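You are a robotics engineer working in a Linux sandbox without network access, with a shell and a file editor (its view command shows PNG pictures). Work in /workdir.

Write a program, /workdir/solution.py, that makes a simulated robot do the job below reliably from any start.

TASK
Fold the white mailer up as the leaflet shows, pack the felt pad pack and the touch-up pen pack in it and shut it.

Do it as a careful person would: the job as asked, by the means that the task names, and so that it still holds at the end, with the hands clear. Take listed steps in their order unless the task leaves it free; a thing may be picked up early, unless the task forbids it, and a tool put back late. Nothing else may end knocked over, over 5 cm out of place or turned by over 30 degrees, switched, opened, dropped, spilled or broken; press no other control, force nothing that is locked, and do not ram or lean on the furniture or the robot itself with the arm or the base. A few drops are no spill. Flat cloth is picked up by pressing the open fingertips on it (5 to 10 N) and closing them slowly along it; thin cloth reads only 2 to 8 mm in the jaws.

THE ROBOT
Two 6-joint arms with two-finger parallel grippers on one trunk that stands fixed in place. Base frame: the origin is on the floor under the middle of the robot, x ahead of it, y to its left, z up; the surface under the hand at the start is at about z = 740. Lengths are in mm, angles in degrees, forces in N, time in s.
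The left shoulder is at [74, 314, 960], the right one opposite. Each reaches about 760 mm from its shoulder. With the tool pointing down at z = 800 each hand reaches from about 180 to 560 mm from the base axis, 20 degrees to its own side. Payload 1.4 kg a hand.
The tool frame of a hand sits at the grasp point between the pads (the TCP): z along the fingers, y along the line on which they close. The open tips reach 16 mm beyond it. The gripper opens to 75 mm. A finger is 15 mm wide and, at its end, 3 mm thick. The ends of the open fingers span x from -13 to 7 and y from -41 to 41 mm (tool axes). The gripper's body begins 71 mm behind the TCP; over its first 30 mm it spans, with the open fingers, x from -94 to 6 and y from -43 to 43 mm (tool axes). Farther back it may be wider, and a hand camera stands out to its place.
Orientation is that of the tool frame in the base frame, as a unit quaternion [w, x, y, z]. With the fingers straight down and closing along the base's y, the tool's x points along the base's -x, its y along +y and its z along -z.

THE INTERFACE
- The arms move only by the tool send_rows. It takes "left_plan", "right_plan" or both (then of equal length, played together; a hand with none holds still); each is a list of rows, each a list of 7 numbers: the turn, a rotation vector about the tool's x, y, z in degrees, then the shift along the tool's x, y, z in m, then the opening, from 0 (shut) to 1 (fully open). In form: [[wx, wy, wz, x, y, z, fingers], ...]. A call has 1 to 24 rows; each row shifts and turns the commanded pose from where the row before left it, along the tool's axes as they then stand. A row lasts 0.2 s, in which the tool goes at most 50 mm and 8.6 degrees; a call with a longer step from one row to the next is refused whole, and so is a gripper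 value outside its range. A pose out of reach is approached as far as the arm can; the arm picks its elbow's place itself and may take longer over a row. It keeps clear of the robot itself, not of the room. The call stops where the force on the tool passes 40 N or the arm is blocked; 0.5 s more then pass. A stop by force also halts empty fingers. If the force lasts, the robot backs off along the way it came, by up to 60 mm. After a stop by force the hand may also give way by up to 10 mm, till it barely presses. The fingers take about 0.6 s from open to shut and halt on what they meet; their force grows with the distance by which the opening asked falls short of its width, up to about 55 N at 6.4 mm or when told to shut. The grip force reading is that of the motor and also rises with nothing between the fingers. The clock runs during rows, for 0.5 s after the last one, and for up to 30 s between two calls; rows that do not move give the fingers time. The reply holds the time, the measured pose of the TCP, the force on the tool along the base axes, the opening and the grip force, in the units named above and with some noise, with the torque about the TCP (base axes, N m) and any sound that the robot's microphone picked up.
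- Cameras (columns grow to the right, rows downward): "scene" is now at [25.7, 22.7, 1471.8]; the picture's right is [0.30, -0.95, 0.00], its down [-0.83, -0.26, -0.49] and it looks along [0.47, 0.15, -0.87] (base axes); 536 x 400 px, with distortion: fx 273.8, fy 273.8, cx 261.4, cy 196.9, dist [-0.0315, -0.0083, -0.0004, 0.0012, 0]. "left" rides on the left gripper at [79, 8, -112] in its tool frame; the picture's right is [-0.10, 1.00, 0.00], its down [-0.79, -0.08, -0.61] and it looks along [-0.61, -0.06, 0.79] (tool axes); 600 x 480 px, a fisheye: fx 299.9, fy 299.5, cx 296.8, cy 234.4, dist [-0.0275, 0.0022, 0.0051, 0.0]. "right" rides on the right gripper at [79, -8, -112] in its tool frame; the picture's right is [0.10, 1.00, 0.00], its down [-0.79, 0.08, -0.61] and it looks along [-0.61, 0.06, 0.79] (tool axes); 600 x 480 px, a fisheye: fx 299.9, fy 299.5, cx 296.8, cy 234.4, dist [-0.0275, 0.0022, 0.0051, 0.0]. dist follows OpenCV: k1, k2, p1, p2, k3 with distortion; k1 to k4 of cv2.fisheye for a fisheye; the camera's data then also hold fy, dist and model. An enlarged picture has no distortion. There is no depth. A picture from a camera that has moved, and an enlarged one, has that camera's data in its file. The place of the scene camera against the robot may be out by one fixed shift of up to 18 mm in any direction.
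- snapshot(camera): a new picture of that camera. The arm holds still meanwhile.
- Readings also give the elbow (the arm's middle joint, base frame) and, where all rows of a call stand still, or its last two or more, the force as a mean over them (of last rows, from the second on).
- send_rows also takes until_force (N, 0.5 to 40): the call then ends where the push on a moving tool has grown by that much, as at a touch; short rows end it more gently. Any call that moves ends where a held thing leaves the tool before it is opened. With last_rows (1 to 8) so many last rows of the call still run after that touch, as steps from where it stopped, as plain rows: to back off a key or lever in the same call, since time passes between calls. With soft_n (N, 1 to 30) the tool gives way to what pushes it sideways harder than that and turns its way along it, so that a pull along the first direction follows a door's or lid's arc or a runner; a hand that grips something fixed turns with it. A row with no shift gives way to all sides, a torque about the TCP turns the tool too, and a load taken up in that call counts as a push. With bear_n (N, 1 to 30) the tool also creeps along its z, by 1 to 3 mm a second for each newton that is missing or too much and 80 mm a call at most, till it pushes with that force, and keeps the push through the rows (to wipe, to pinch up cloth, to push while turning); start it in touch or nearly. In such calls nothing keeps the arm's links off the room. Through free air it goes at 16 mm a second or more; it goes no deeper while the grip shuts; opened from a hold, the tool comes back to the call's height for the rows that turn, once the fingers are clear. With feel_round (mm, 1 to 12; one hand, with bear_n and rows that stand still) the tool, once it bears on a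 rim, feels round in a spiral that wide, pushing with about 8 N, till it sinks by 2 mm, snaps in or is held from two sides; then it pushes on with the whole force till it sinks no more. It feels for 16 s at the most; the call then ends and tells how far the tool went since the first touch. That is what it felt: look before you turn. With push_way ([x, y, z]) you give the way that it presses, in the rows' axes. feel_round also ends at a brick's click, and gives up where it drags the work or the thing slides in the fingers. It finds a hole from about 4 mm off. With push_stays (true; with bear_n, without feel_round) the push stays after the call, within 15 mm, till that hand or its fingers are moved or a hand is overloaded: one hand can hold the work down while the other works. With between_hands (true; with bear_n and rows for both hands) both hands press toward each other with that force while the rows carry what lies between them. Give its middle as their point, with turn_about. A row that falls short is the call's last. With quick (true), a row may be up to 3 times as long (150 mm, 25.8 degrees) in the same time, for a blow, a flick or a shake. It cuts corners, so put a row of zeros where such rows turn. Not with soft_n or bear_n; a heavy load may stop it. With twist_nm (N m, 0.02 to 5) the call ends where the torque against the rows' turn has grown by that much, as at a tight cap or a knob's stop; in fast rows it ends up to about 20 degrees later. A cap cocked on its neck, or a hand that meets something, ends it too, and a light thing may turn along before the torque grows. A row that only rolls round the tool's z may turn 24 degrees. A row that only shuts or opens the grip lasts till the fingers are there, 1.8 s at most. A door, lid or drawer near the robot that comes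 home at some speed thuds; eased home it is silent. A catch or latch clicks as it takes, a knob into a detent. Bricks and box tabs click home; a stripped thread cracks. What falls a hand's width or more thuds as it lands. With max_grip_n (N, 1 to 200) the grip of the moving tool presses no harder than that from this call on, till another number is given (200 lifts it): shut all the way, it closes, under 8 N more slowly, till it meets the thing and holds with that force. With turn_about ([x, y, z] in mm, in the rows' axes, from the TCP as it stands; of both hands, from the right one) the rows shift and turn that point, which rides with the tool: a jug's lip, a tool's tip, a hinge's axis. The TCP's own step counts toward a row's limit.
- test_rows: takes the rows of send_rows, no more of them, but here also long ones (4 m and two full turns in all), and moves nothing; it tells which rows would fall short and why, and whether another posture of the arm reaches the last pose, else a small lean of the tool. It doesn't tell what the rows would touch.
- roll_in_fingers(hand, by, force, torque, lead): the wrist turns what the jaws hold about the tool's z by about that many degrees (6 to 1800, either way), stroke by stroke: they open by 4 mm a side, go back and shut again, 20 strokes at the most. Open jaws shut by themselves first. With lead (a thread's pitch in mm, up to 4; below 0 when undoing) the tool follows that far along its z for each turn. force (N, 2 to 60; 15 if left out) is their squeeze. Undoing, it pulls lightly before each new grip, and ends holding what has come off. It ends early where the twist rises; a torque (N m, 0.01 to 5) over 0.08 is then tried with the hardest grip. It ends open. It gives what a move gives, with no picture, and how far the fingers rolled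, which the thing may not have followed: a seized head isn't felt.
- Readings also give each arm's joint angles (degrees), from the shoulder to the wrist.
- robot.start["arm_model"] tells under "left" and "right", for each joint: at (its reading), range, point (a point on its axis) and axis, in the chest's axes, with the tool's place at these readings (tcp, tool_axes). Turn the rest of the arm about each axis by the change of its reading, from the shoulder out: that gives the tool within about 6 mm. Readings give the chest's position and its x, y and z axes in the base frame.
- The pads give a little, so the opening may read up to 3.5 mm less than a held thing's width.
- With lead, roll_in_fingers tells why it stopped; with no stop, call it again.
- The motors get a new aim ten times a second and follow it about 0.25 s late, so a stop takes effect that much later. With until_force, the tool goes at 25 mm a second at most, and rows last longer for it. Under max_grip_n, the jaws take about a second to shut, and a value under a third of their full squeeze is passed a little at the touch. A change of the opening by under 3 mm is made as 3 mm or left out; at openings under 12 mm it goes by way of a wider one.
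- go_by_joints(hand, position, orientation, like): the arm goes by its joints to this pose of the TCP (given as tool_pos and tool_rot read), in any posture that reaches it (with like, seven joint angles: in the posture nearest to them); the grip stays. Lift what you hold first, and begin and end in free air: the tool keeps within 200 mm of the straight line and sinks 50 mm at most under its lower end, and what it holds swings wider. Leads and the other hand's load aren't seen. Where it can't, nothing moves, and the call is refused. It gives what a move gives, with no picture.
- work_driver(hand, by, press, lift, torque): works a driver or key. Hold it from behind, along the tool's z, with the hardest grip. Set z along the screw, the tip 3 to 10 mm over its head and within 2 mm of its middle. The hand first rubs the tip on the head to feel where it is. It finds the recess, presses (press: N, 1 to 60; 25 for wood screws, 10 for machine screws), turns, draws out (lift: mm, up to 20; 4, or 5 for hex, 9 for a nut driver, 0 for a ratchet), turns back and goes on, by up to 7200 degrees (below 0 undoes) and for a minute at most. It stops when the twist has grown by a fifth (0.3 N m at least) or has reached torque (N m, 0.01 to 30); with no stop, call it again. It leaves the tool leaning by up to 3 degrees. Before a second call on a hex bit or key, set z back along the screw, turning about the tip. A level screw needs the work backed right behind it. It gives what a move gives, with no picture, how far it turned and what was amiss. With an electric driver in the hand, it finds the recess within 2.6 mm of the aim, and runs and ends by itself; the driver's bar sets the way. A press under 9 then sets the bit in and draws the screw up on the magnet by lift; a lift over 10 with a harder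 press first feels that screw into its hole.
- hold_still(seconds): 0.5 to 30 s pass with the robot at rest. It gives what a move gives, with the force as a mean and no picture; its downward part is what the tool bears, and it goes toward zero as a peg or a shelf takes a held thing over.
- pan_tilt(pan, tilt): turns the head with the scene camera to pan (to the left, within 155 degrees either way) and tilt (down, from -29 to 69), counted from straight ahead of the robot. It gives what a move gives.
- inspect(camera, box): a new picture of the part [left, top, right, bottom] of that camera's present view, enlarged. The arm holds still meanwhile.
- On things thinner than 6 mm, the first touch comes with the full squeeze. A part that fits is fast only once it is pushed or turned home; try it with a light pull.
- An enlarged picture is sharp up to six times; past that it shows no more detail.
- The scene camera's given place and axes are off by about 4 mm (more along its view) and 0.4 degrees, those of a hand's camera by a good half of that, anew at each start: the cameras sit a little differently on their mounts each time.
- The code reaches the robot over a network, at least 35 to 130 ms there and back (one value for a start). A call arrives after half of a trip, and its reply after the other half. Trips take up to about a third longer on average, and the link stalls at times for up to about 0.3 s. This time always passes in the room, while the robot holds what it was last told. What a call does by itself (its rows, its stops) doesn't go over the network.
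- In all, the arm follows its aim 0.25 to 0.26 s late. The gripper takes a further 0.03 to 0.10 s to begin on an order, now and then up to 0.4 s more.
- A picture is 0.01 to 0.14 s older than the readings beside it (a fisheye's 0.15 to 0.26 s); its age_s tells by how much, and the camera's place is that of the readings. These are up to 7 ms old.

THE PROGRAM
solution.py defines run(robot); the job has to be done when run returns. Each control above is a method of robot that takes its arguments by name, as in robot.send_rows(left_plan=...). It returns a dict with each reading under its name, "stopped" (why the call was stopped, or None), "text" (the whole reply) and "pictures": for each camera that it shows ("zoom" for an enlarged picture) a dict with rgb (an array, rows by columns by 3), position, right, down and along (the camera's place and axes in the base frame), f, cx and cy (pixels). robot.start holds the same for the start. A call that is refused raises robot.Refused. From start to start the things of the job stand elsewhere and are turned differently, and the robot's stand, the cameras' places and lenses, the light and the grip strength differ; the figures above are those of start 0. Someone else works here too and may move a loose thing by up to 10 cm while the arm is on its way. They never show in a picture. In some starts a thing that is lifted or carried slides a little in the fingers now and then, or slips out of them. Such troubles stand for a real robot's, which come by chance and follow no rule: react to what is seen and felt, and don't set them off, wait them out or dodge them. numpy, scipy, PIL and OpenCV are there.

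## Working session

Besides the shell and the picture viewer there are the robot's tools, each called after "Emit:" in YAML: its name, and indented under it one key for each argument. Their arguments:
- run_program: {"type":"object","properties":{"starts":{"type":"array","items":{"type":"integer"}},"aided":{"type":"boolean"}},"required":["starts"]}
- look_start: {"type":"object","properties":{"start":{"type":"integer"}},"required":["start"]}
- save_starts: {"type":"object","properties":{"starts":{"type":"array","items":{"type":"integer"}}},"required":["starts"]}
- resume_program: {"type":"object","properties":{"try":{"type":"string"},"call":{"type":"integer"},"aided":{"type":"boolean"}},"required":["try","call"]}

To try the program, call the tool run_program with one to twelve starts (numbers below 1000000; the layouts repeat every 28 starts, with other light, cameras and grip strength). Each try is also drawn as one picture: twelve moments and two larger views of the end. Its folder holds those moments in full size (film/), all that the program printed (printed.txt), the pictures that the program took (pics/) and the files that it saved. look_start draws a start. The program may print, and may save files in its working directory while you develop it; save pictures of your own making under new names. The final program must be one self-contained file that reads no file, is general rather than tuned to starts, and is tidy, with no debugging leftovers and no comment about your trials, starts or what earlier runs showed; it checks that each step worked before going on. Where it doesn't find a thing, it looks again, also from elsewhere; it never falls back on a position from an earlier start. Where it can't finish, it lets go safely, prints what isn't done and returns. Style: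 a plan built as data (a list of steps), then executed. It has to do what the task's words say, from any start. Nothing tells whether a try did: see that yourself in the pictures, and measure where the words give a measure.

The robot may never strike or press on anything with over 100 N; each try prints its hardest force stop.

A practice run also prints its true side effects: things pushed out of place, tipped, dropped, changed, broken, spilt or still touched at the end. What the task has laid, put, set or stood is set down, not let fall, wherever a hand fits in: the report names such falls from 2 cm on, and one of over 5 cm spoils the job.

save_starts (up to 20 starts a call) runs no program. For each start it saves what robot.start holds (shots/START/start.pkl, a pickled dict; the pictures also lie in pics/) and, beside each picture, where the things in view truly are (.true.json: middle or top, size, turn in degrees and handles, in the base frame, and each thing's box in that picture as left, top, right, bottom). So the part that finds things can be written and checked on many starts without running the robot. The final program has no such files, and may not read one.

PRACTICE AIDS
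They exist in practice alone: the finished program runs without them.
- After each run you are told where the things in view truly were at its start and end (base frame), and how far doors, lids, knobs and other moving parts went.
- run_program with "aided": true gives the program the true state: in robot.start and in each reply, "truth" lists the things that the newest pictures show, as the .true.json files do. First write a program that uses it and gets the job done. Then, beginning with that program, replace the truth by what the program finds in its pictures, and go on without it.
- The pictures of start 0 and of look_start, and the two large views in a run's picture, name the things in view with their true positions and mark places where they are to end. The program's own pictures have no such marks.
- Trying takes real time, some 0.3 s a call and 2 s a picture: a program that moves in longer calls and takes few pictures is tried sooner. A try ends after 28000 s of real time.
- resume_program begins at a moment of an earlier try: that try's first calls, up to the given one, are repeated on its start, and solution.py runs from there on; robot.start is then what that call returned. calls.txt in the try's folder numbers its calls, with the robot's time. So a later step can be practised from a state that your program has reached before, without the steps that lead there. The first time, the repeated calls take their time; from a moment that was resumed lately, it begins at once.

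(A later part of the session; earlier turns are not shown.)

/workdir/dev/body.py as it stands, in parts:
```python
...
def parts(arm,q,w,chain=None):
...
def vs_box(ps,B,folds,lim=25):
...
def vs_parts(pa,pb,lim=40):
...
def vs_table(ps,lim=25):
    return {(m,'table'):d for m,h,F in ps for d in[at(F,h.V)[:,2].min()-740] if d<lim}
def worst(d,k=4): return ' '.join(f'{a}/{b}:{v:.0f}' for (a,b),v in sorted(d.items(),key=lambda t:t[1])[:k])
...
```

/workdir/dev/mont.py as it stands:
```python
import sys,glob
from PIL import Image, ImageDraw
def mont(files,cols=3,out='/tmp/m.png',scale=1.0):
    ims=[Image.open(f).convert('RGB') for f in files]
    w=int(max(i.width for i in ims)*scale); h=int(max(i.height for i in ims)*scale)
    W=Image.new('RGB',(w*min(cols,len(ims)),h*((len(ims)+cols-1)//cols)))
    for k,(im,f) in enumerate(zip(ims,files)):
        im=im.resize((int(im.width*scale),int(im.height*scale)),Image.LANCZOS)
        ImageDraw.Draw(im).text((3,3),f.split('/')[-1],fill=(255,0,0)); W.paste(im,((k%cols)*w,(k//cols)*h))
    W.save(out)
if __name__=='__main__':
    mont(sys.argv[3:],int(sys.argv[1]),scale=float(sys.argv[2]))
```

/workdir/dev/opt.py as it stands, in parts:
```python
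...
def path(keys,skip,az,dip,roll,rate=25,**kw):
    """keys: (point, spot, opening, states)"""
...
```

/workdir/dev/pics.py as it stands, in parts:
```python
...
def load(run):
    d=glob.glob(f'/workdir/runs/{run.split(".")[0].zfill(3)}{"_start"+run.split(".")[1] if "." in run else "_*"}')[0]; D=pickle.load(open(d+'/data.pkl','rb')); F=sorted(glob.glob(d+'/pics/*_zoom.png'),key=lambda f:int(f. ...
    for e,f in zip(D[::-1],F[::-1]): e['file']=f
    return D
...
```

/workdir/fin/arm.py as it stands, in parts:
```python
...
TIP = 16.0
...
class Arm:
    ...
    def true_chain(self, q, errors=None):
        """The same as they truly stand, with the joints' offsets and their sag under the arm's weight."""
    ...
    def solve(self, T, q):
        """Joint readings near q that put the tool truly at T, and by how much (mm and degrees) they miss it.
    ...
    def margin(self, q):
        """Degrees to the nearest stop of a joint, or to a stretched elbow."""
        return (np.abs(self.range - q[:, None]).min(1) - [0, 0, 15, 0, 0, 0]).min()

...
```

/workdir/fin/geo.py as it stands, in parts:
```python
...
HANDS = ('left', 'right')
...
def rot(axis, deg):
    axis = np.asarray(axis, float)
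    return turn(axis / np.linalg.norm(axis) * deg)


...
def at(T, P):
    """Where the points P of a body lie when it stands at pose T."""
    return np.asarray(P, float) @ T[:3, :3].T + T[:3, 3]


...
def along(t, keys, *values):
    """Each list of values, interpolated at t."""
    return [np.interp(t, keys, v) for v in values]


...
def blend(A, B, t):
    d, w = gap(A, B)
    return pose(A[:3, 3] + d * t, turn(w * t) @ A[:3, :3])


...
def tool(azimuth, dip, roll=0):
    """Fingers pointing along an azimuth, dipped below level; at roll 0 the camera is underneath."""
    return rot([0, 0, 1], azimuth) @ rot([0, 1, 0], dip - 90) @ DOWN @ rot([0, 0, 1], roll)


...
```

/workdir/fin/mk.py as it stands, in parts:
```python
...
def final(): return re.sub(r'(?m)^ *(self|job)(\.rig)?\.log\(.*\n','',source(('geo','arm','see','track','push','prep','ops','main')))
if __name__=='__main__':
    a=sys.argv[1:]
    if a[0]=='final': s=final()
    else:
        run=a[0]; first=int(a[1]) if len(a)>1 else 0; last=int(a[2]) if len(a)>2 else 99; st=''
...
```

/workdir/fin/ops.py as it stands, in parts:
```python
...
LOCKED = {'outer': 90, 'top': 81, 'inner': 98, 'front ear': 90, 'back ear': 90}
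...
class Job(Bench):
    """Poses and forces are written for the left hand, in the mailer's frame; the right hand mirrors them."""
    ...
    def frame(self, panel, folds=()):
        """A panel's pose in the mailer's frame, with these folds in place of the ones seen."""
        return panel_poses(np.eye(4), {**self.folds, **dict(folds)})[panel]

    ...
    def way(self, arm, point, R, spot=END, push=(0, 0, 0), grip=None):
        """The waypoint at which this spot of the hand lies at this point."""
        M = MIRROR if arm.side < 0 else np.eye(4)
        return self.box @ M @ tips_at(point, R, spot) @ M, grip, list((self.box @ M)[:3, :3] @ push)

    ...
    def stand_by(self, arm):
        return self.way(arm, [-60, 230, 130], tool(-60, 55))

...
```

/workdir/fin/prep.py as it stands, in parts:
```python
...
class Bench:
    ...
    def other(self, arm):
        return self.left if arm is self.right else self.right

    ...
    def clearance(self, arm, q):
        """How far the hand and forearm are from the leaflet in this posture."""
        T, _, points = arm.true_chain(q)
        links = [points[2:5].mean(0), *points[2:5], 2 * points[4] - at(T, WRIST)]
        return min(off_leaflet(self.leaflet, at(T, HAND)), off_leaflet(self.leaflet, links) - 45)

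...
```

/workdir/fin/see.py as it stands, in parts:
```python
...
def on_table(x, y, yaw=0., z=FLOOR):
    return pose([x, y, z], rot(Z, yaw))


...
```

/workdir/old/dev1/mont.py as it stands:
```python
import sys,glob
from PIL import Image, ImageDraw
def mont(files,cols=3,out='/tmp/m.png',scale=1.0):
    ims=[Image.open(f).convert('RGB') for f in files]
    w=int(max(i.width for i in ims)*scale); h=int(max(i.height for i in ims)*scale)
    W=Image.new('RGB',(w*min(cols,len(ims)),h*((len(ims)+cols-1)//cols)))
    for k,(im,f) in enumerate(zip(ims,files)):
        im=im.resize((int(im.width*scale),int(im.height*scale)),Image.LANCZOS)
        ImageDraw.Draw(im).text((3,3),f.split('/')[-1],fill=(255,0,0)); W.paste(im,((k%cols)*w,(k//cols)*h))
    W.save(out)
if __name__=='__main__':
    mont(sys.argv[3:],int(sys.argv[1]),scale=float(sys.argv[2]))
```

```bash
cd /workdir; for f in runs/09[0-9]_*/log.txt runs/1*/log.txt; do r=$(grep -A3 "== fold the right wing" $f | grep -E " wing:| back:" | grep -oE "rw=[0-9]+" | tr '\n' ' '); l=$(grep -A7 "== fold the left wing" $f | grep -E " wing:| back:" | grep -oE "lw=[0-9]+" | tr '\n' ' '); [ -n "$r" ] && echo "${f:5:11} $r| $l"; done 2>/dev/null | cut -c1-100; cat fin/track.py
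```

```text
092_start2/ rw=169 rw=100 | lw=160 lw=94 
092_start7/ rw=166 rw=97 | lw=166 lw=98 
092_start8/ rw=167 rw=98 | lw=164 lw=96 
092_start9/ rw=168 rw=99 | lw=171 lw=100 
093_start10 rw=164 rw=97 | lw=166 lw=98 
093_start12 rw=170 rw=100 | lw=162 lw=95 
106_start31 rw=161 rw=95 | lw=158 lw=93 
106_start35 rw=164 rw=96 | lw=162 lw=95 
106_start39 rw=164 rw=96 | lw=164 lw=96 
106_start41 rw=165 rw=97 | lw=159 lw=93 
109_start21 rw=163 rw=96 | lw=165 lw=97 
114_start49 rw=139 rw=82 rw=135 rw=82 rw=135 rw=82 rw=133 rw=82 rw=133 rw=82 rw=132 rw=82 | 


# ---------------------------------------------------------------- following the folds
def flat_labels():
    """Which panel lies at each millimetre of the flat blank."""
    labels = np.full((460, 460), -1, 'i4')
    for k, panel in enumerate(PANELS.values()):
        cv2.fillPoly(labels, [((panel[3] + [150, 230])[:, ::-1] * 16).astype('i4')], k, shift=4)
    return labels


def panel_faces(point, axis, outline):
    """A panel's outer face, which ends where the bend begins, its middle and its inner face."""
    outer = outline + 3 * np.cross(Z, axis)[:2] * (np.abs((outline - point[:2]) @ axis[1::-1]) < .1)[:, None]
    loops = (outer, -CARD / 2), (outline, 0), (outline, CARD / 2)
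    return np.array([[(x, y, z, 1) for x, y in loop] for loop, z in loops])


LABELS = flat_labels()
FACES = [panel_faces(*panel[1:]) for panel in PANELS.values()]
CUTS = np.stack([EDGE_POINT + a * np.cross(Z, EDGE_NORMAL) + b * Z
                 for a, b in ((-2, -1), (2, -1), (2, 1), (-2, 1))], 1)
CUT_SHADE = 90
MOUTH = np.array([(-50, -85, 58, 1), (50, -85, 58, 1), (50, 85, 58, 1), (-50, 85, 58, 1)])
# The change of a fold that moves the card by about a millimetre.
PER_MM = {'floor': .5, 'back': .4, 'lid': .5, 'outer': .6}


def uncovered(view, arms):
    """The pixels in which neither an arm nor a pack stands."""
    def disc(image, P, radius):
        size = radius * view.pic['f'] / max(at(inv(view.camera), P)[2], 100)
        cv2.circle(image, view.pixels(P).clip(-9999, 9999).astype(int), int(size), 1, -1)
    covered, near = np.zeros((2, *view.r.shape), 'u1')
    hand = [*itertools.product((-80, -40, 0), (-50, 0, 50), (-55, -100)),
            *itertools.product([-10], (-35, 0, 35), [-10]), WRIST, (85, 0, -115)]
    for T, _, points in arms:
        wrist = at(T, WRIST)
        motor = unit(points[4] - wrist)
        for a, b, radius in ((points[2], points[3], 56), (points[3], wrist, 45),
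                             (wrist + 50 * motor, wrist + 85 * motor, 40), (*at(T, [[0, 0, -122], [85, 0, -120]]), 13)):
            for P in np.linspace(a, b, 12):
                disc(covered, P, radius)
        for P in at(T, hand):
            disc(near, P, 48)
    packs = (view.tint('pen pack')[0] > .6) | (view.tint('felt pad pack')[1] > .6) & (view.r < .5)
    packs = grown(opened(packs.astype('u1'), 7), 5)
    dark = grown(opened((view.r < .62).astype('u1'), 9), 9)
    return 1 - (covered | packs | near & dark)


class Likeness:
    """Compares an enlarged picture with drawings of the mailer: its white faces, less the brown cut edges."""

    def __init__(self, view, scenery, known, lit):
        self.view, self.scenery, self.known = view, (scenery * 255).astype('u1'), known
        self.card, pic = (view.faces(lit) * 255).astype('u1'), view.pic
        self.lens = np.array([[pic['f'], 0, pic['cx']], [0, pic['f'], pic['cy']], [0, 0, 1]]) @ inv(view.camera)[:3]

    def drawing(self, box, folds):
        """The panels, the shade in the tray as the lid comes down, and the cut edges that no panel hides."""
        def pixels(P):
            return (P[..., :2] / P[..., 2:] * 16).astype('i4')

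        def paint(k):
            for face in pixels(FACES[k][int(eyes[k, 2] > 0):][:2] @ lenses[k].T):
                cv2.fillPoly(image, [face], 255, shift=4)
        poses = np.array(list(panel_poses(box, folds).values()))
        image, lenses, back = self.scenery.copy(), self.lens @ poses, np.linalg.inv(poses)
        eyes = (back @ self.view.camera[:, 3])[:, :3]
        for k in range(len(poses)):
            paint(k)
        if folds['lid'] > 15:
            cv2.fillPoly(image, [pixels(MOUTH @ lenses[0].T)], np.interp(folds['lid'], [15, 55], [255, 40]), shift=4)
            for name in ('lid', 'tuck'):
                paint(list(PANELS).index(name))
        facing = ((eyes[EDGE_PANEL] - EDGE_POINT) * EDGE_NORMAL).sum(1) > 90
        panel = EDGE_PANEL[facing]
        points = poses[panel] @ np.c_[EDGE_POINT + EDGE_NORMAL, np.ones(len(facing))][facing, :, None]
        points = (points[..., 0] @ back.transpose(0, 2, 1))[..., :3]
        heights = eyes[:, None, 2:]
        share = (points[..., 2:] - np.sign(heights) * CARD / 2) / (points[..., 2:] - heights + 1e-9)
        crossing = np.clip(points + share * (eyes[:, None] - points) + [150.5, 230.5, 0], 0, 459).astype(int)
        covered = (LABELS[crossing[..., 0], crossing[..., 1]] == np.arange(len(poses))[:, None]) & (share[..., 0] > 0)
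        cuts = CUTS[facing] @ lenses[panel, :, :3].transpose(0, 2, 1) + lenses[panel, None, :, 3]
        for cut in pixels(cuts[~covered.any(0)]):
            cv2.fillConvexPoly(image, cut, CUT_SHADE, shift=4)
        return image

    def difference(self, a, b, level):
        """Where two images differ, at a scale halved so many times; edges count for more than even shading."""
        image = cv2.subtract(a, b, mask=self.known, dtype=cv2.CV_32F)
        for _ in range(level):
            image = cv2.pyrDown(image)
        return (image - .85 * cv2.GaussianBlur(image, (0, 0), 2)).ravel() * (2 ** level / 255)

    def misfit(self, box, folds, level):
        """About how many pixels the drawing gets wrong."""
        return np.square(self.difference(self.card, self.drawing(box, folds), level)).sum()

    def best(self, options, level):
        """Of options (pose, folds, how far-fetched), the pose and folds that are most like the picture."""
        return min(options, key=lambda option: self.misfit(*option[:2], level) + option[2])[:2]

    def refine(self, box, folds, free, levels):
        """Damped Gauss-Newton steps on blurred pictures; what the picture does not show stays as it is."""
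        def state(x):
            x = x * scale
            return slid(box, x[:3]), {**folds, **{name: folds[name] + a for name, a in zip(free, x[3:])}}

        def drawn(x):
            return self.drawing(*state(x))
        scale = np.array([1, 1, .3] + [PER_MM.get(name.split()[-1], 1.2) for name in free])
        x, each = np.zeros(len(scale)), np.eye(len(scale))
        for level in levels:
            step = 2 ** level
            J = np.array([self.difference(drawn(x + d), drawn(x - d), level) for d in each * step / 2]) / step
            x += np.linalg.solve(J @ J.T + .2 * each, J @ self.difference(self.card, drawn(x), level) - .1 * x)
        return state(x)

    def likely(self, box, folds, loose, count):
        """The few settings of the loose creases that are most like the picture, and well apart."""
        grid = np.array([*itertools.product(*loose.values())])
        options = [{**folds, **dict(zip(loose, angles))} for angles in grid]
        misfits = np.array([self.misfit(box, option, 2) for option in options])
        for _ in range(count if loose else 0):
            k = misfits.argmin()
            misfits[np.abs(grid[:, :2] - grid[k, :2]).max(1) < 16] = np.inf
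            yield options[k]

    def agreement(self, box, folds):
        """How much of the drawing's contrast is found in the picture, from 0 to 1."""
        drawn, seen = (self.difference(image, self.scenery, 1) for image in (self.drawing(box, folds), self.card))
        return drawn @ seen / np.sqrt((drawn @ drawn) * (seen @ seen) + 1)

    def fit(self, box, folds, slack, loose, reach):
        """The pose and folds that the picture shows. slack: creases that may have given a little;
        loose: the angles at which others may stand; reach: how far to search."""
        def settle(box, folds):
            for name in slack:
                if name not in loose:
                    options = [(box, {**folds, name: folds[name] + a}, .5 * abs(a)) for a in range(-24, 25, 3)]
                    box, folds = self.best(options, 2)
            return *self.refine(box, folds, free, (2, 2, 1)), 0

        def settled(box, folds, count):
            return [settle(box, option) for option in (folds, *self.likely(box, folds, loose, count))]
        free = list(dict.fromkeys([*slack, *loose]))
        found = self.best(settled(box, folds, 3), 1)
        folds = {**folds, **{name: found[1][name] for name in loose}}
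        shifts, turns = range(-36 * reach, 36 * reach + 1, 12), range(-15 * reach, 15 * reach + 1, 5)
        moved = self.best([(slid(box, move), folds, .5 * np.linalg.norm(move) / reach)
                           for move in itertools.product(shifts, shifts, turns)], 3)[0]
        moved = self.refine(moved, folds, (), (3, 3, 2))[0]
        found = self.best([(*found, 0), *settled(moved, folds, 2)], 1)
        return self.refine(*found, free, (1, 1))


class Eyes:
    """The head camera, held still over the table."""

    def __init__(self, rig, pan, tilt):
        self.rig, self.levelling, self.gaze = rig, np.eye(4), (pan, tilt)
        rig.call('pan_tilt', pan=pan, tilt=tilt)
        self.whole, self.scenery = self.wide(), None

    def view(self, pic, wood=None):
        return View(pic, self.levelling @ camera_pose(pic), wood)

    def wide(self):
        return self.view(self.rig.call('snapshot', camera='scene')['pictures']['scene'])

    def glance(self, aside):
        """A picture with the head turned aside, after which it turns back."""
        pan, tilt = self.gaze
        self.rig.call('pan_tilt', pan=pan + aside, tilt=tilt)
        view = self.wide()
        self.rig.call('pan_tilt', pan=pan, tilt=tilt)
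        return view

    def zoom(self, points, margin=9):
        """An enlarged picture that holds these points."""
        uv, size = self.whole.pixels(points), np.array(self.whole.r.shape[::-1])
        half = size * min(.5, max(1 / 12, *((np.ptp(uv, axis=0) / 2 + margin) / size)))
        middle = np.clip((uv.min(0) + uv.max(0)) / 2, half, size - half)
        box = [int(v) for v in (*(middle - half), *(middle + half))]
        return self.view(self.rig.call('inspect', camera='scene', box=box)['pictures']['zoom'], self.whole.wood)

    def blank(self, level=False):
        """Pose of the flat blank, or None. It lies level, so it can also show how the camera is tilted."""
        self.whole = self.wide()
        rough = spot_blank(self.whole)
        if rough is None:
            return None
        view = self.zoom(at(rough, EDGE_POINT))
        moved, spread = (nudge, [9, 9, 12, .5, .5, 3]) if level else (slid, [9, 9, 3.])
        _, T, count, share = fit_flat(view.pic, lambda x: (view.camera, moved(rough, x)), np.array(spread),
                                      (12, 8, 4, 3, 3))
        if count < 120 or share < .7:
            return None
        flat = on_table(*T[:2, 3], heading(T))
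        self.levelling = flat @ inv(T) @ self.levelling
        covered = np.zeros(self.whole.r.shape, 'u1')
        for outline in FACES:
            cv2.fillPoly(covered, [self.whole.pixels(at(T, outline[1, :, :3])).round().astype('i4')], 1)
        self.scenery = self.whole.faces() * (1 - grown(covered, 7))
        return flat

    def mailer(self, box, folds, slack, loose):
        """The pose and folds of the mailer, which were these. It is sought farther off if they fit badly."""
        states = [folds] + [{**folds, name: a} for name, span in loose.items()
                            for a in np.linspace(span[0], span[-1], 4)]
        points = np.concatenate([at(T, outline[1, :, :3]) for state in states
                                 for T, outline in zip(panel_poses(box, state).values(), FACES)])
        best = (-1, None)
        for reach in (1, 3):
            view = self.zoom(points, 13 * reach)
            ground = on_level(view.pic, view.camera, np.indices(view.r.shape)[::-1].reshape(2, -1).T, TABLE)
            behind = sample(self.scenery, self.whole.pixels(ground)).reshape(view.r.shape)
            known = uncovered(view, [arm.true_chain(arm.q) for arm in self.rig.arms.values()])
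            likeness = Likeness(view, behind, known, lit='lid' in loose)
            found = likeness.fit(box, folds, slack, loose, reach)
            best = max(best, (likeness.agreement(*found), found), key=lambda option: option[0])
            self.rig.log(best[0])
            if best[0] > .75:
                break
        if best[0] < .5:
            raise Trouble('the mailer is not to be seen')
        return best[1]
```

```bash
cd /workdir; cat dev/pics.py; ls dev/*.py dev/*.sh; cat dev/tt.py
```

```text
"""pics.py run call [call..] [s:scale]: montage of recorded zooms"""
import sys,glob,pickle
from mont import mont
def load(run):
    d=glob.glob(f'/workdir/runs/{run.split(".")[0].zfill(3)}{"_start"+run.split(".")[1] if "." in run else "_*"}')[0]; D=pickle.load(open(d+'/data.pkl','rb')); F=sorted(glob.glob(d+'/pics/*_zoom.png'),key=lambda f:int(f.split('/')[-1].split('_')[0]))
    for e,f in zip(D[::-1],F[::-1]): e['file']=f
    return D
if __name__=='__main__':
    D=load(sys.argv[1]); a=[v for v in sys.argv[2:] if ':' not in v]; s=float(([v[2:] for v in sys.argv if v[:2]=='s:']+[.7])[0])
    if not a: print([(e['call'],e['tag'][:6]) for e in D])
    else: mont([min(D,key=lambda e:abs(e['call']-int(c)))['file'] for c in a],3,scale=s)
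dev/aided.py
dev/arm.py
dev/body.py
dev/dbg.py
dev/dry.py
dev/ds.py
dev/exp.py
dev/flat.py
dev/geo.py
dev/lib.py
dev/main.py
dev/mk.py
dev/mont.py
dev/ops.py
dev/opt.py
dev/pics.py
dev/prep.py
dev/psim.py
dev/push.py
dev/reach.sh
dev/scan.py
dev/see.py
dev/t.py
dev/track.py
dev/tt.py
dev/tt.sh
dev/util.py
"""tt.py run.. [c:calls] [t:tolerance factor] [x:code]: chain the tracker over recorded looks"""
from ds import *
import time
opt=lambda k,d:([v[2:] for v in sys.argv[1:] if v[:2]==k+':']+[d])[0]
exec(opt('x','pass')); calls=[int(c) for c in opt('c','0').split(',')]; TOL=float(opt('t',1)); ims=[]
for run in [v for v in sys.argv[1:] if ':' not in v]:
    D=dataset(run); box,folds=D[0]['prior']; folds={'floor':0,**folds}; E=[]; Q=[]; shown=0; t=time.time()
    for e in D:
        if not int(opt('a',0))<=e['step']<=int(opt('b',99)): box,folds=e['box'],{'floor':0,**e['folds']}; continue
        if calls[0]:
            if e['call'] not in calls: continue
            box,folds=e['prior']; folds={'floor':0,**folds}
        e['old']=run in('75','76','77','80'); L=likeness(e); free=[*slack_of(e,folds),*loose_of(e)]; box,folds=L.fit(box,folds,slack_of(e,folds),loose_of(e),int(opt('r',1))); settle(e,folds); Q.append(L.agreement(box,folds))
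        d,w=gap(e['box'],box); err={k:folds[k]-e['folds'].get(k,0) for k in PANELS}; E.append([*d[:2],w[2]])
        lim=lambda k:TOL*(1+(e['step']>25))*{'tuck':5+10*(e['step']>25),'floor':1.5,'front':2.5,'back':2.5+3*(e['folds']['back']<50),'lid':3,'outer':4,'top':12,'inner':12}.get(k.split()[-1],5)
        bad=[f"{short(k)}={folds[k]:.0f}/{e['folds'].get(k,0):.0f}" for k in PANELS if abs(err[k])>lim(k) and k in e['seen']+['floor'] and (k in free or abs(err[k])>3*lim(k))]
        shown+=bool(bad or np.abs(d).max()>2.2*TOL or abs(w[2])>.8*TOL)
        if (bad or np.abs(d).max()>2.2*TOL or abs(w[2])>.8*TOL) and shown<=int(opt('n',12)) or calls[0]: print(run,e['call'],e['step'],np.r_[d[:2],w[2]],' '.join(bad),'m%.0f/%.0f q%.2f'%(L.misfit(box,folds),L.misfit(e['box'],e['folds']),Q[-1]))
        if calls[0]: ims.append(np.hstack([L.view.pic['rgb'][...,::-1],overlay(L,box,folds)]))
    print(run,shown,'of',len(E),'mean',np.mean(E,0),'sd',np.std(E,0),'q',np.percentile(Q,[0,50])*100,'%.1fs'%((time.time()-t)/len(E)))
if ims: cv2.imwrite('/tmp/m.png',np.vstack([cv2.resize(i,(1072,400)) for i in ims]))
```

```bash
cd /workdir/dev; python pics.py 114.49 | cut -c1-2000 | grep -o "(4[3-9][0-9], '[a-z]*')" | tr '\n' ' '; python - <<'E'
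from pics import *
D=load('114.46'); E=load('114.49')
f=lambda D,c:min(D,key=lambda e:abs(e['call']-c))['file']
mont([f(D,513),f(E,455),f(E,457),f(E,470)],2,scale=1.1)
E
sed -n '/== fold the tuck/,/== fold the left wing/p' ../runs/109_start21/log.txt ../runs/106_start31/log.txt ../runs/106_start35/log.txt | cut -c1-150
```

```text
(431, 'set') (436, 'look') (437, 'look') (441, 'look') (455, 'tuck') (457, 'look') (470, 'look') (482, 'look') (494, 'look') == fold the tuck in try 0 (24) call 427
  430 hold: @443,11,741 | l[53 62 86]w2
  431 look [440.6  15.9] -0.7 q0.86 lw=-2
  444 tuck: lid=2 tuck=159 @443,12,743 t2 | r[ 40 -17 123]w0
  446 look [441.6  16.4] -0.4 q0.84 rw=2 tuck=86
== fold the right wing in try 0 (25) call 446
  456 wing: rw=163 tuck=70 @447,13,743 y1 t1 | r[ 46 -47  99]w0
  457 back: rw=96 @446,13,742 y0 t0 | r[ 18 -95  99]w0
  459 look [443.5  17.7] 0.1 q0.85 rw=95 tuck=73
== fold the left wing in try 0 (26) call 459
== fold the tuck in try 0 (24) call 469
  472 hold: back=90 @449,26,742 | l[52 65 84]w2
  473 look [441.   24.1] 2.6 q0.91 lw=2
  486 tuck: lid=2 tuck=162 @448,27,743 t2 | r[ 42 -16 122]w0
  488 look [442.1  25.7] 2.6 q0.89 lw=3 rw=2 tuck=88
== fold the right wing in try 0 (25) call 488
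  498 wing: rw=161 tuck=73 @453,28,742 y5 t1 | r[ 46 -47  99]w0
  499 back: rw=95 @452,28,742 y4 t0 | r[ 18 -92  97]w0
  501 look [443.9  26.8] 3.2 q0.90 rw=94 tuck=76
== fold the left wing in try 0 (26) call 501
== fold the tuck in try 0 (24) call 519
  522 hold: back=90 lbe=90 lfe=90 @457,57,742 | l[52 62 82]w2
  523 look [443.   65.4] -4.1 q0.87 lid=2
  536 tuck: lfe=89 lid=4 tuck=157 @458,56,744 t2 | r[ 38 -19 120]w0
  538 look [444.7  65. ] -3.8 q0.88 lw=2 lid=2 tuck=85
== fold the right wing in try 0 (25) call 538
  548 wing: lid=3 rw=164 tuck=67 @461,56,743 y-3 t1 | r[ 44 -45  99]w0
  549 back: lid=2 rw=96 @460,57,742 y-4 t0 | r[ 15 -94  95]w0
  551 look [445.6  65.5] -3.4 q0.87 rw=95 lid=2 tuck=70
== fold the left wing in try 0 (26) call 551
```

View /tmp/m.png

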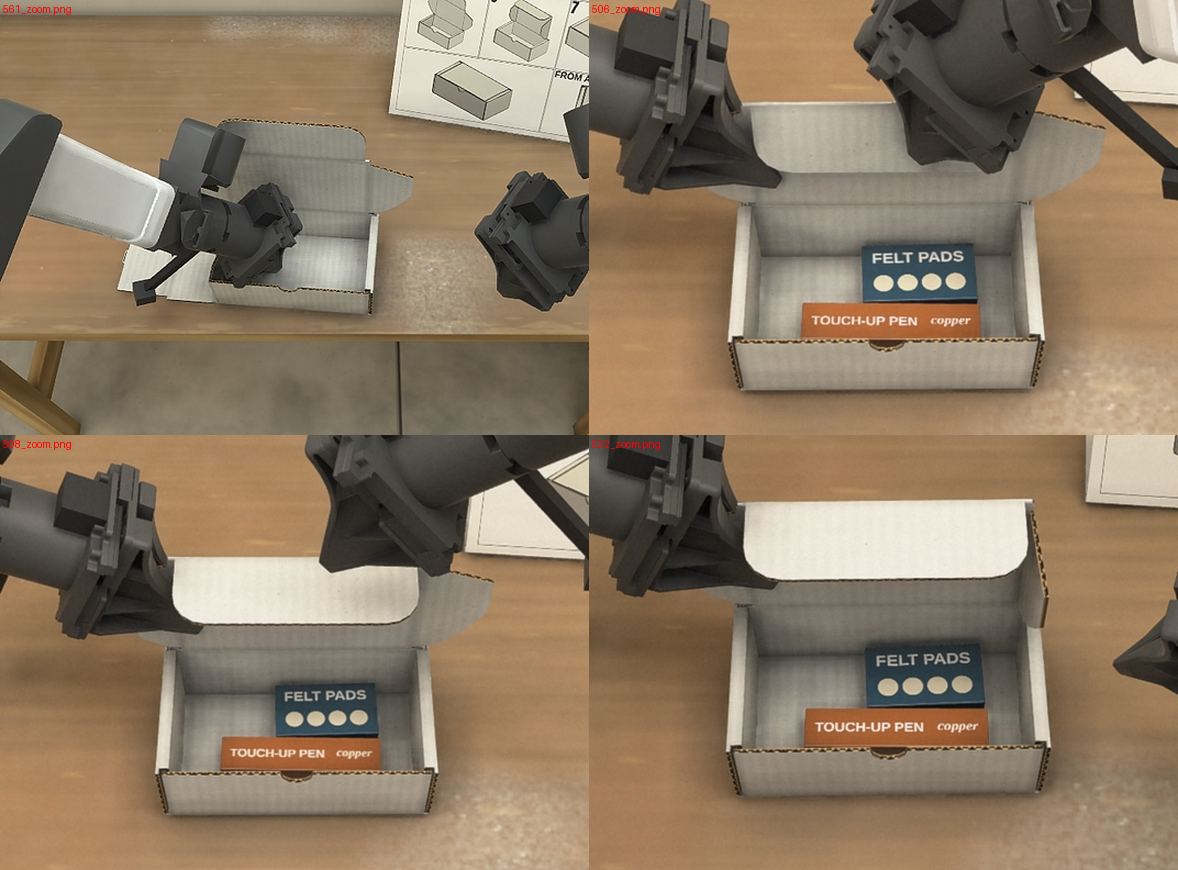

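```bash
cd /workdir/dev; sed -n 60,100p body.py | cut -c1-200; cat scan.py | cut -c1-220
```

```text
    for n,T in panel_poses(B,folds).items():
        P,H=SLAB[n]; c=at(T,H.c)
        for m,h,F in ps:
            if np.linalg.norm(c-at(F,h.c))>H.r+h.r+lim: continue
            X=inv(F)@T; d=min(h.sd(at(X,P)).min()-1.5,H.sd(at(inv(X),h.P)).min())
            if d<lim: out[m,n]=d
    return out
def vs_parts(pa,pb,lim=40):
    out={}
    for m,h,F in pa:
        for n,g,G in pb:
            if np.linalg.norm(at(G,g.c)-at(F,h.c))>g.r+h.r+lim: continue
            X=inv(F)@G; d=min(h.sd(at(X,g.P)).min(),g.sd(at(inv(X),h.P)).min())
            if 0<d<lim: d=max(d,min(d*2.5,h.tree.query(at(X,g.P))[0].min()-4))
            if d<lim: out[m,n]=d
    return out
def vs_table(ps,lim=25):
    return {(m,'table'):d for m,h,F in ps for d in[at(F,h.V)[:,2].min()-740] if d<lim}
def worst(d,k=4): return ' '.join(f'{a}/{b}:{v:.0f}' for (a,b),v in sorted(d.items(),key=lambda t:t[1])[:k])
def draw(items,eye_az,eye_el,centre,scale=1.2,size=(520,420)):
    """items: (hull, pose, colour); z-buffered orthographic view"""
    d=-np.array([np.cos(np.radians(eye_el))*np.cos(np.radians(eye_az)),np.cos(np.radians(eye_el))*np.sin(np.radians(eye_az)),np.sin(np.radians(eye_el))])
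    r=unit(np.cross(d,[0,0,1])) if abs(eye_el)<89 else np.array([0,-1.,0]); dn=np.cross(d,r); M=np.array([r,dn,d])
    im=np.full((size[1],size[0],3),(150,185,215),'u1'); Z=np.full(im.shape[:2],1e9); X,Y=np.meshgrid(np.arange(size[0]),np.arange(size[1]))
    for h,T,col in items:
        for P,n in h.faces:
            n=M@T[:3,:3]@n
            if n[2]>-.02: continue
            Q=(at(T,P)-centre)@M.T*scale+[size[0]/2,size[1]/2,0]
            x0,y0=np.maximum(Q[:,:2].min(0).astype(int)-1,0); x1,y1=np.minimum(Q[:,:2].max(0).astype(int)+2,size)
            if x1<=x0 or y1<=y0: continue
            m=np.zeros((y1-y0,x1-x0),'u1'); U=(Q[:,:2]-[x0,y0]).round().astype('i4'); cv2.fillPoly(m,[U],1); cv2.polylines(m,[U],True,2)
            z=np.clip(Q[0,2]-(n[0]*(X[y0:y1,x0:x1]-Q[0,0])+n[1]*(Y[y0:y1,x0:x1]-Q[0,1]))/n[2],Q[:,2].min(),Q[:,2].max())
            ok=(m>0)&(z<Z[y0:y1,x0:x1]); Z[y0:y1,x0:x1][ok]=z[ok]
            c=np.array(col)*(.55+.45*abs(n@unit([.3,.6,.75]))); sub=im[y0:y1,x0:x1]; sub[ok]=c; sub[ok&(m==2)]=c*.6
    return im
def scene(B,folds,*arms):
    it=[(SLAB[n][1],T,(255,255,255)) for n,T in panel_poses(B,folds).items()]
    for ps,col in zip(arms,((230,140,90),(90,110,230))): it+=[(h,F,col) for m,h,F in ps if m!='upper']
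    return it
import sys,pickle,numpy as np,cv2,body
exec(''.join(open(f'/workdir/dev/{n}.py').read() for n in('geo','arm','flat','dbg','ops')))
class Robot: start=pickle.load(open('/workdir/shots/6/start.pkl','rb'))
job=Job(Robot); L,R=job.left,job.right
ROOM=[('chest',body.Hull(body.cube((-70,125),(-420,420),(870,915))),np.eye(4))]
POSES=[(430,0),(460,0),(430,70),(460,70)]
def ik(a,T):
    q0=np.array([0,45,100,0,60,0.])*[a.side,1,1,1,a.side,a.side]
    q=a.solve(job.way(a,[-60,230,130],tool(-60,55))[0],np.array([10,40,100,0,80,20.])*[a.side,1,1,1,1,a.side])[0]
    H=a.true_chain(q)[0]
    for t in(.25,.5,.75,1): q,miss=a.solve(blend(H,T,t),q)
    return q,miss
def test(point,Rt,spot=END,grip=0,folds={},arm=None,poses=POSES,other=None,tilt=0):
    a=arm or L; jm=99; d={}
    for c in poses:
        job.box=pose([*c,741.4]); q,miss=ik(a,job.way(a,np.array(point,float),Rt,np.array(spot,float))[0])
        m=np.minimum(q-a.range[:,0],a.range[:,1]-q); 
        if miss>1: return -1,'J%d'%(m.argmin()+1),{}
        if m.min()<jm: jm,j=m.min(),m.argmin()+1
        ps=body.parts(a,q,grip)
        e={**body.vs_parts([p for p in ps if p[0]!='upper'],ROOM,30)}
        if c==poses[0]:
            e.update({k:v for k,v in {**body.vs_box(ps,job.box@hinge(np.array([51.5,0,0]),Y,tilt),folds),**body.vs_table(ps)}.items() if k[0][:3]!='tip' or v<-2.5})
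            if other:
                b=job.other(a); qb,_=ik(b,job.way(b,np.array(other[0],float),other[1])[0]); e.update(body.vs_parts(ps,body.parts(b,qb,0),25))
        for k,v in e.items(): d[k]=min(v,d.get(k,99))
    return jm,'J%d'%j,d
def line(tag,r): print(tag,f'{r[1]}:{r[0]:.0f}',body.worst(r[2],3))
LEAF=body.Hull(np.array([(x,y,z) for y in(0,-420) for x,z in((0,0),(134,265),(193,0))],float))
POSES=[(430,75),(450,20)]
def grid(tag,point,arm,folds,azs,dips,rolls,ignore=(),**kw):
    """table: for each dip (rows) and az (columns) the best roll and its smallest clearance"""
    print(tag,'az',list(azs))
    for dip in dips:
        row=[]
        for az in azs:
            cells=[]
            for roll in rolls:
                jm,j,d=test(point,tool(az,dip,roll),arm=arm,folds=folds,**kw)
                d={k:v for k,v in d.items() if not(k[0][:3]=='tip' and k[1] in ignore)}
                k=min(d,key=d.get) if d else('','-'); c=min(d.get(k,25),25)
                cells.append((min(c,jm) if jm>0 else -99,f"r{roll}:{j+'='+str(round(jm)) if jm<c else k[0][:3]+'/'+''.join(w[0] for w in k[1].split())+'='+str(round(c))}"))
            row.append(f'{max(cells)[1]:17s}' if max(cells)[0]>-99 else ' '*17)
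        print(f' {dip:2d}',' '.join(row))
```

```bash
cd /workdir/fin; cat > clear.py <<'E'
"""offline clearances for the fin sources: from clear import *"""
import sys,pickle,numpy as np,cv2,mk
sys.path.insert(0,'/workdir/dev'); import body
exec(mk.final()); np.set_printoptions(precision=0,suppress=True,linewidth=170)
class Robot: start=pickle.load(open('/workdir/shots/6/start.pkl','rb'))
job=Job(Robot); L,Rr=job.left,job.right; job.box=on_table(440,20)
TRAY={'front':89.5,'back':89.5,**{f'{s} {k}':v for s in HANDS for k,v in LOCKED.items()}}
def ik(a,T):
    q=a.solve(job.stand_by(a)[0],np.array([10,40,100,0,80,20.])*[a.side,1,1,1,1,a.side])[0]; H=a.true_chain(q)[0]
    for t in(.25,.5,.75,1): q,miss=a.solve(blend(H,T,t),q)
    return q,miss
def test(a,T,grip,folds,other=None,skip=()):
    q,miss=ik(a,T); ps=body.parts(a,q,grip); d={**body.vs_box(ps,job.box,folds),**body.vs_table(ps)}
    d={k:v for k,v in d.items() if not(k[0][:3]=='tip' and k[1] in skip)}
    if other is not None:
        b=job.other(a); d.update(body.vs_parts(ps,body.parts(b,ik(b,other[0])[0],other[1]),40))
    return (a.margin(q) if miss<1 else -miss),d
E
cat > /tmp/t.py <<'E'
from clear import *
job.folds.update(TRAY)
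def wing(arm,a,az,dip,roll,h=149.5,radius=36):
    F=job.frame('left wing',{'left wing':a}); return job.way(arm,at(F,[h,81+radius,-7]),tool(az,dip,roll))[0]
for tuck in (75,85,95):
  for a in (60,90,120,140,160,175):
    T=wing(Rr,a,*along(a,[0,170],[-76,-45],[28,24],[0,40])); m,d=test(Rr,T,0,{**TRAY,'tuck':tuck,'right wing':a},skip=['right wing']); print(tuck,a,round(m),body.worst(d,4))
E
OMP_NUM_THREADS=1 PYTHONPATH=. python /tmp/t.py
```

```text
Traceback (most recent call last):
  File "/tmp/t.py", line 1, in <module>
    from clear import *
  File "/workdir/fin/clear.py", line 2, in <module>
    import sys,pickle,numpy as np,cv2,mk
ModuleNotFoundError: No module named 'cv2'
```

```bash
cd /workdir/fin; cp /tmp/t.py t.py; OMP_NUM_THREADS=1 python t.py
```

```text
75 60 32 finger+/right wing:10 finger-/right wing:10 tip-/right top:22 tip-/right outer:22
75 90 26 finger+/right wing:15 finger-/right wing:17 tip-/right top:23 tip-/right inner:23
75 120 25 finger-/tuck:16 finger+/tuck:17 tip+/lid:22 tip+/tuck:22
75 140 25 finger-/tuck:11 finger+/tuck:16 tip+/lid:17 tip-/lid:18
75 160 27 finger-/tuck:6 tip+/lid:10 carriage-/tuck:10 tip-/lid:11
75 175 29 finger-/tuck:1 carriage-/tuck:2 tip-/lid:4 tip+/lid:5
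85 60 32 finger+/right wing:10 finger-/right wing:10 tip-/right top:22 tip-/right outer:22
85 90 26 finger+/right wing:15 finger-/right wing:17 tip-/right top:23 tip-/right inner:23
85 120 25 finger+/tuck:14 finger-/tuck:15 tip+/tuck:18 tip-/tuck:20
85 140 25 finger-/tuck:8 finger+/tuck:11 tip+/tuck:14 tip-/tuck:15
85 160 27 finger-/tuck:1 finger+/tuck:8 tip+/lid:10 tip-/tuck:11
85 175 29 finger-/tuck:-5 tip-/lid:4 finger+/tuck:4 carriage-/tuck:4
95 60 32 finger+/right wing:10 finger-/right wing:10 tip-/right top:22 tip-/right outer:22
95 90 26 finger+/right wing:15 finger-/right wing:17 tip-/right top:23 tip-/right inner:23
95 120 25 finger+/tuck:13 tip-/tuck:14 finger-/tuck:14 tip+/tuck:15
95 140 25 finger-/tuck:6 finger+/tuck:8 tip-/tuck:9 tip+/tuck:10
95 160 27 finger-/tuck:-3 finger+/tuck:4 tip+/tuck:7 tip-/tuck:7
95 175 29 finger-/tuck:-10 finger+/tuck:0 tip-/lid:4 tip+/lid:5
```

```bash
cd /workdir/fin; cat > t.py <<'E'
from clear import *
job.folds.update(TRAY)
def wing(arm,a,az,dip,roll,h=149.5,radius=36):
    F=job.frame('left wing',{'left wing':a}); return job.way(arm,at(F,[h,81+radius,-7]),tool(az,dip,roll))[0]
for a in (140,177):
  print('a',a)
  for dip in (8,14,20,26):
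    row=[]
    for az in (-30,-45,-60,-70):
      best=[]
      for roll in (-90,-60,-30,0,20,40,60,90):
        T=wing(Rr,a,az,dip,roll); m,d=test(Rr,T,0,{**TRAY,'tuck':95,'right wing':a},skip=['right wing','lid'])
        k=min(d,key=d.get); best.append((min(d[k],m),f'az{az} r{roll} m{m:.0f} {k[0][:4]}/{k[1][:8]}:{d[k]:.0f}'))
      row.append(f'{max(best)[1]:36s}')
    print(dip,*row)
E
OMP_NUM_THREADS=1 timeout 500 python t.py
```

```text
a 140
8 az-30 r40 m2 body/front:18           az-45 r-30 m4 fing/tuck:17           az-60 r-30 m12 fing/tuck:18          az-70 r-30 m21 fing/tuck:17         
14 az-30 r40 m14 fing/tuck:15           az-45 r-60 m15 fing/tuck:20          az-60 r-90 m23 fing/lid:20           az-70 r60 m23 fing/tuck:20          
20 az-30 r90 m19 fing/tuck:20           az-45 r-90 m24 fing/tuck:21          az-60 r-90 m35 fing/lid:18           az-70 r60 m26 fing/tuck:16          
26 az-30 r-90 m21 fing/tuck:17          az-45 r-90 m27 fing/tuck:18          az-60 r-90 m37 fing/lid:17           az-70 r-90 m39 fing/lid:13          
a 177
8 az-30 r40 m5 fing/tuck:6             az-45 r-30 m8 fing/tuck:8            az-60 r-30 m16 fing/lid:6            az-70 r60 m11 fing/right wi:7       
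14 az-30 r-60 m14 fing/tuck:11          az-45 r-90 m14 fing/lid:10           az-60 r90 m12 fing/lid:13            az-70 r90 m12 fing/right wi:10      
20 az-30 r-90 m21 carr/tuck:9           az-45 r90 m21 carr/tuck:10           az-60 r90 m15 carr/tuck:12           az-70 r90 m7 fing/right wi:10       
26 az-30 r-90 m27 carr/tuck:5           az-45 r90 m23 carr/tuck:5            az-60 r90 m12 carr/tuck:8            az-70 r90 m3 fing/right wi:8        
```

```bash
cd /workdir/fin; cat > t.py <<'E'
from clear import *
job.folds.update(TRAY)
def wing(arm,a,az,dip,roll,h=149.5,radius=36):
    F=job.frame('left wing',{'left wing':a}); return job.way(arm,at(F,[h,81+radius,-7]),tool(az,dip,roll))[0]
def holder(b):
    if b is L:
        F=job.frame('lid'); return job.way(b,at(F,[131.5,64,0]),F[:3,:3]@rot(Y,90)@tool(-90,26),(6,0,TIP))[0],0
    return job.way(b,[-51.5,52,46],tool(-90,31),(6,0,TIP))[0],0
K=eval(sys.argv[1])
for cx,cy in((440,20),(390,95),(455,60)):
 job.box=on_table(cx,cy); job.leaflet=np.array([cx+90,cy-168.])
 for arm in (Rr,L):
  o=[]
  for a in (-22,20,50,80,110,140,160,178):
    T=wing(arm,a,*along(a,*K)); m,d=test(arm,T,0,{**TRAY,'tuck':95,arm.name+' wing':max(a,0),**({'right wing':97} if arm is L else {})},holder(job.other(arm)),skip=[arm.name+' wing','lid'])
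    if cx==440: print(arm.name,a,'m%.0f leaf%.0f'%(m,job.clearance(arm,ik(arm,T)[0])),body.worst(d,3))
    o.append('%.0f/%.0f'%(m,min(99,job.clearance(arm,ik(arm,T)[0]))))
  if cx!=440: print(cx,cy,arm.name,*o)
E
OMP_NUM_THREADS=1 timeout 500 python t.py "[0,120,170],[-76,-54,-45],[28,22,19],[0,85,90]"; OMP_NUM_THREADS=1 timeout 500 python t.py "[0,170],[-76,-45],[28,24],[0,40]" | tail -4
```

```text
right -22 m34 leaf49 finger+/right wing:1 finger-/right wing:11
right 20 m36 leaf72 finger-/right wing:7 finger+/right wing:7
right 50 m29 leaf91 finger-/right wing:10 finger+/right wing:12
right 80 m20 leaf106 finger-/right wing:16 finger+/right wing:18 tip-/right top:22
right 110 m16 leaf123 
right 140 m18 leaf128 finger-/tuck:20
right 160 m18 leaf128 finger-/tuck:16 carriage-/tuck:19 body/right top:21
right 178 m19 leaf122 carriage-/tuck:11 finger-/tuck:13 tip-/tuck:17
left -22 m31 leaf290 finger-/left wing:1 finger+/left wing:11
left 20 m32 leaf299 finger+/left wing:7 finger-/left wing:7
left 50 m29 leaf294 finger+/left wing:10 finger-/left wing:12
left 80 m18 leaf283 finger+/left wing:16 finger-/left wing:18 tip+/left top:22
left 110 m13 leaf267 
left 140 m13 leaf249 finger+/tuck:20
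left 160 m16 leaf238 finger+/tuck:16 carriage+/tuck:19 body/left top:21
left 178 m16 leaf230 carriage+/tuck:11 finger+/tuck:13 finger+/left wing:16
390 95 right 42/49 34/72 23/91 17/99 17/99 20/99 20/99 20/99
390 95 left 27/99 27/99 20/99 7/99 -2/99 -3/99 -2/99 -0/99
455 60 right 37/49 40/72 36/91 27/99 25/99 25/99 24/99 24/99
455 60 left 29/99 29/99 32/99 21/99 14/99 14/99 15/99 16/99
390 95 right 42/49 36/68 28/89 24/99 23/99 26/99 29/99 32/99
390 95 left 27/99 27/99 26/99 15/99 7/99 5/99 5/99 7/99
455 60 right 37/49 40/68 41/89 35/99 33/99 34/99 36/99 39/99
455 60 left 29/99 30/99 33/99 29/99 23/99 22/99 23/99 24/99
```

```bash
cd /workdir/fin; for K in "[0,120,170],[-76,-60,-55],[28,22,19],[0,55,65]" "[0,170],[-76,-55],[28,18],[0,60]" "[0,120,170],[-76,-54,-42],[28,22,19],[0,-60,-70]"; do echo $K; OMP_NUM_THREADS=1 timeout 500 python t.py $K | grep -v "t -22\|t 20\|t 50\|t 80"; done
```

```text
[0,120,170],[-76,-60,-55],[28,22,19],[0,55,65]
right 110 m21 leaf108 tip-/tuck:24 tip-/right top:24 tip-/right inner:24
right 140 m22 leaf106 finger-/tuck:16 tip-/tuck:21 finger+/tuck:23
right 160 m23 leaf101 finger-/tuck:11 tip-/tuck:15 finger-/right wing:19
right 178 m26 leaf93 finger-/tuck:7 carriage-/tuck:11 finger-/lid:13
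left 110 m18 leaf269 tip+/tuck:24 tip+/left inner:24 tip+/left top:24
left 140 m18 leaf251 finger+/tuck:16 tip+/tuck:21 finger-/tuck:23
left 160 m19 leaf240 finger+/tuck:11 tip+/tuck:15 finger+/lid:18
left 178 m21 leaf232 finger+/tuck:6 carriage+/tuck:11 finger+/left wing:12
390 95 right 42/49 36/70 26/95 21/99 20/99 22/99 24/99 25/93
390 95 left 27/99 26/99 26/99 14/99 5/99 2/99 3/99 4/99
455 60 right 37/49 39/70 39/95 32/99 29/99 30/99 31/99 31/93
455 60 left 29/99 29/99 30/99 28/99 21/99 19/99 20/99 22/99
[0,170],[-76,-55],[28,18],[0,60]
right 110 m23 leaf109 tip-/tuck:21 tip+/tuck:22 finger+/tuck:22
right 140 m22 leaf105 finger-/tuck:14 tip-/tuck:18 finger+/tuck:19
right 160 m24 leaf100 finger-/tuck:10 tip-/tuck:15 finger+/tuck:18
right 178 m25 leaf92 finger-/tuck:6 carriage-/tuck:12 finger-/lid:12
left 110 m20 leaf270 tip+/tuck:21 finger-/tuck:22 tip-/tuck:22
left 140 m19 leaf252 finger+/tuck:14 tip+/tuck:18 finger-/tuck:19
left 160 m19 leaf242 finger+/tuck:10 tip+/tuck:15 finger-/tuck:18
left 178 m21 leaf234 finger+/tuck:6 carriage+/tuck:12 finger+/left wing:12
390 95 right 42/49 36/69 27/92 22/99 20/99 22/99 24/99 23/92
390 95 left 27/99 26/99 26/99 16/99 7/99 3/99 3/99 5/99
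455 60 right 37/49 39/69 40/92 33/99 30/99 31/99 30/99 29/92
455 60 left 29/99 28/99 29/99 29/99 23/99 20/99 20/99 22/99
[0,120,170],[-76,-54,-42],[28,22,19],[0,-60,-70]
right 110 m30 leaf93 
right 140 m28 leaf94 finger+/tuck:17 tip+/tuck:22 finger+/lid:22
right 160 m28 leaf94 finger+/tuck:13 tip+/tuck:16 finger+/lid:16
right 178 m27 leaf87 finger+/lid:9 finger-/lid:9 carriage+/tuck:10
left 110 m28 leaf267 
left 140 m26 leaf247 finger-/tuck:17 tip-/tuck:22 finger-/lid:22
left 160 m25 leaf234 finger-/tuck:13 tip-/tuck:16 finger-/lid:16
left 178 m26 leaf225 finger-/lid:9 finger+/lid:9 carriage-/tuck:10
390 95 right 42/49 38/63 31/80 27/94 25/93 25/94 25/94 24/87
390 95 left 27/99 26/99 27/99 23/99 16/99 12/99 10/99 11/99
455 60 right 37/49 39/63 43/80 40/94 37/93 35/94 32/94 31/87
455 60 left 29/99 29/99 31/99 34/99 32/99 28/99 27/99 28/99
```

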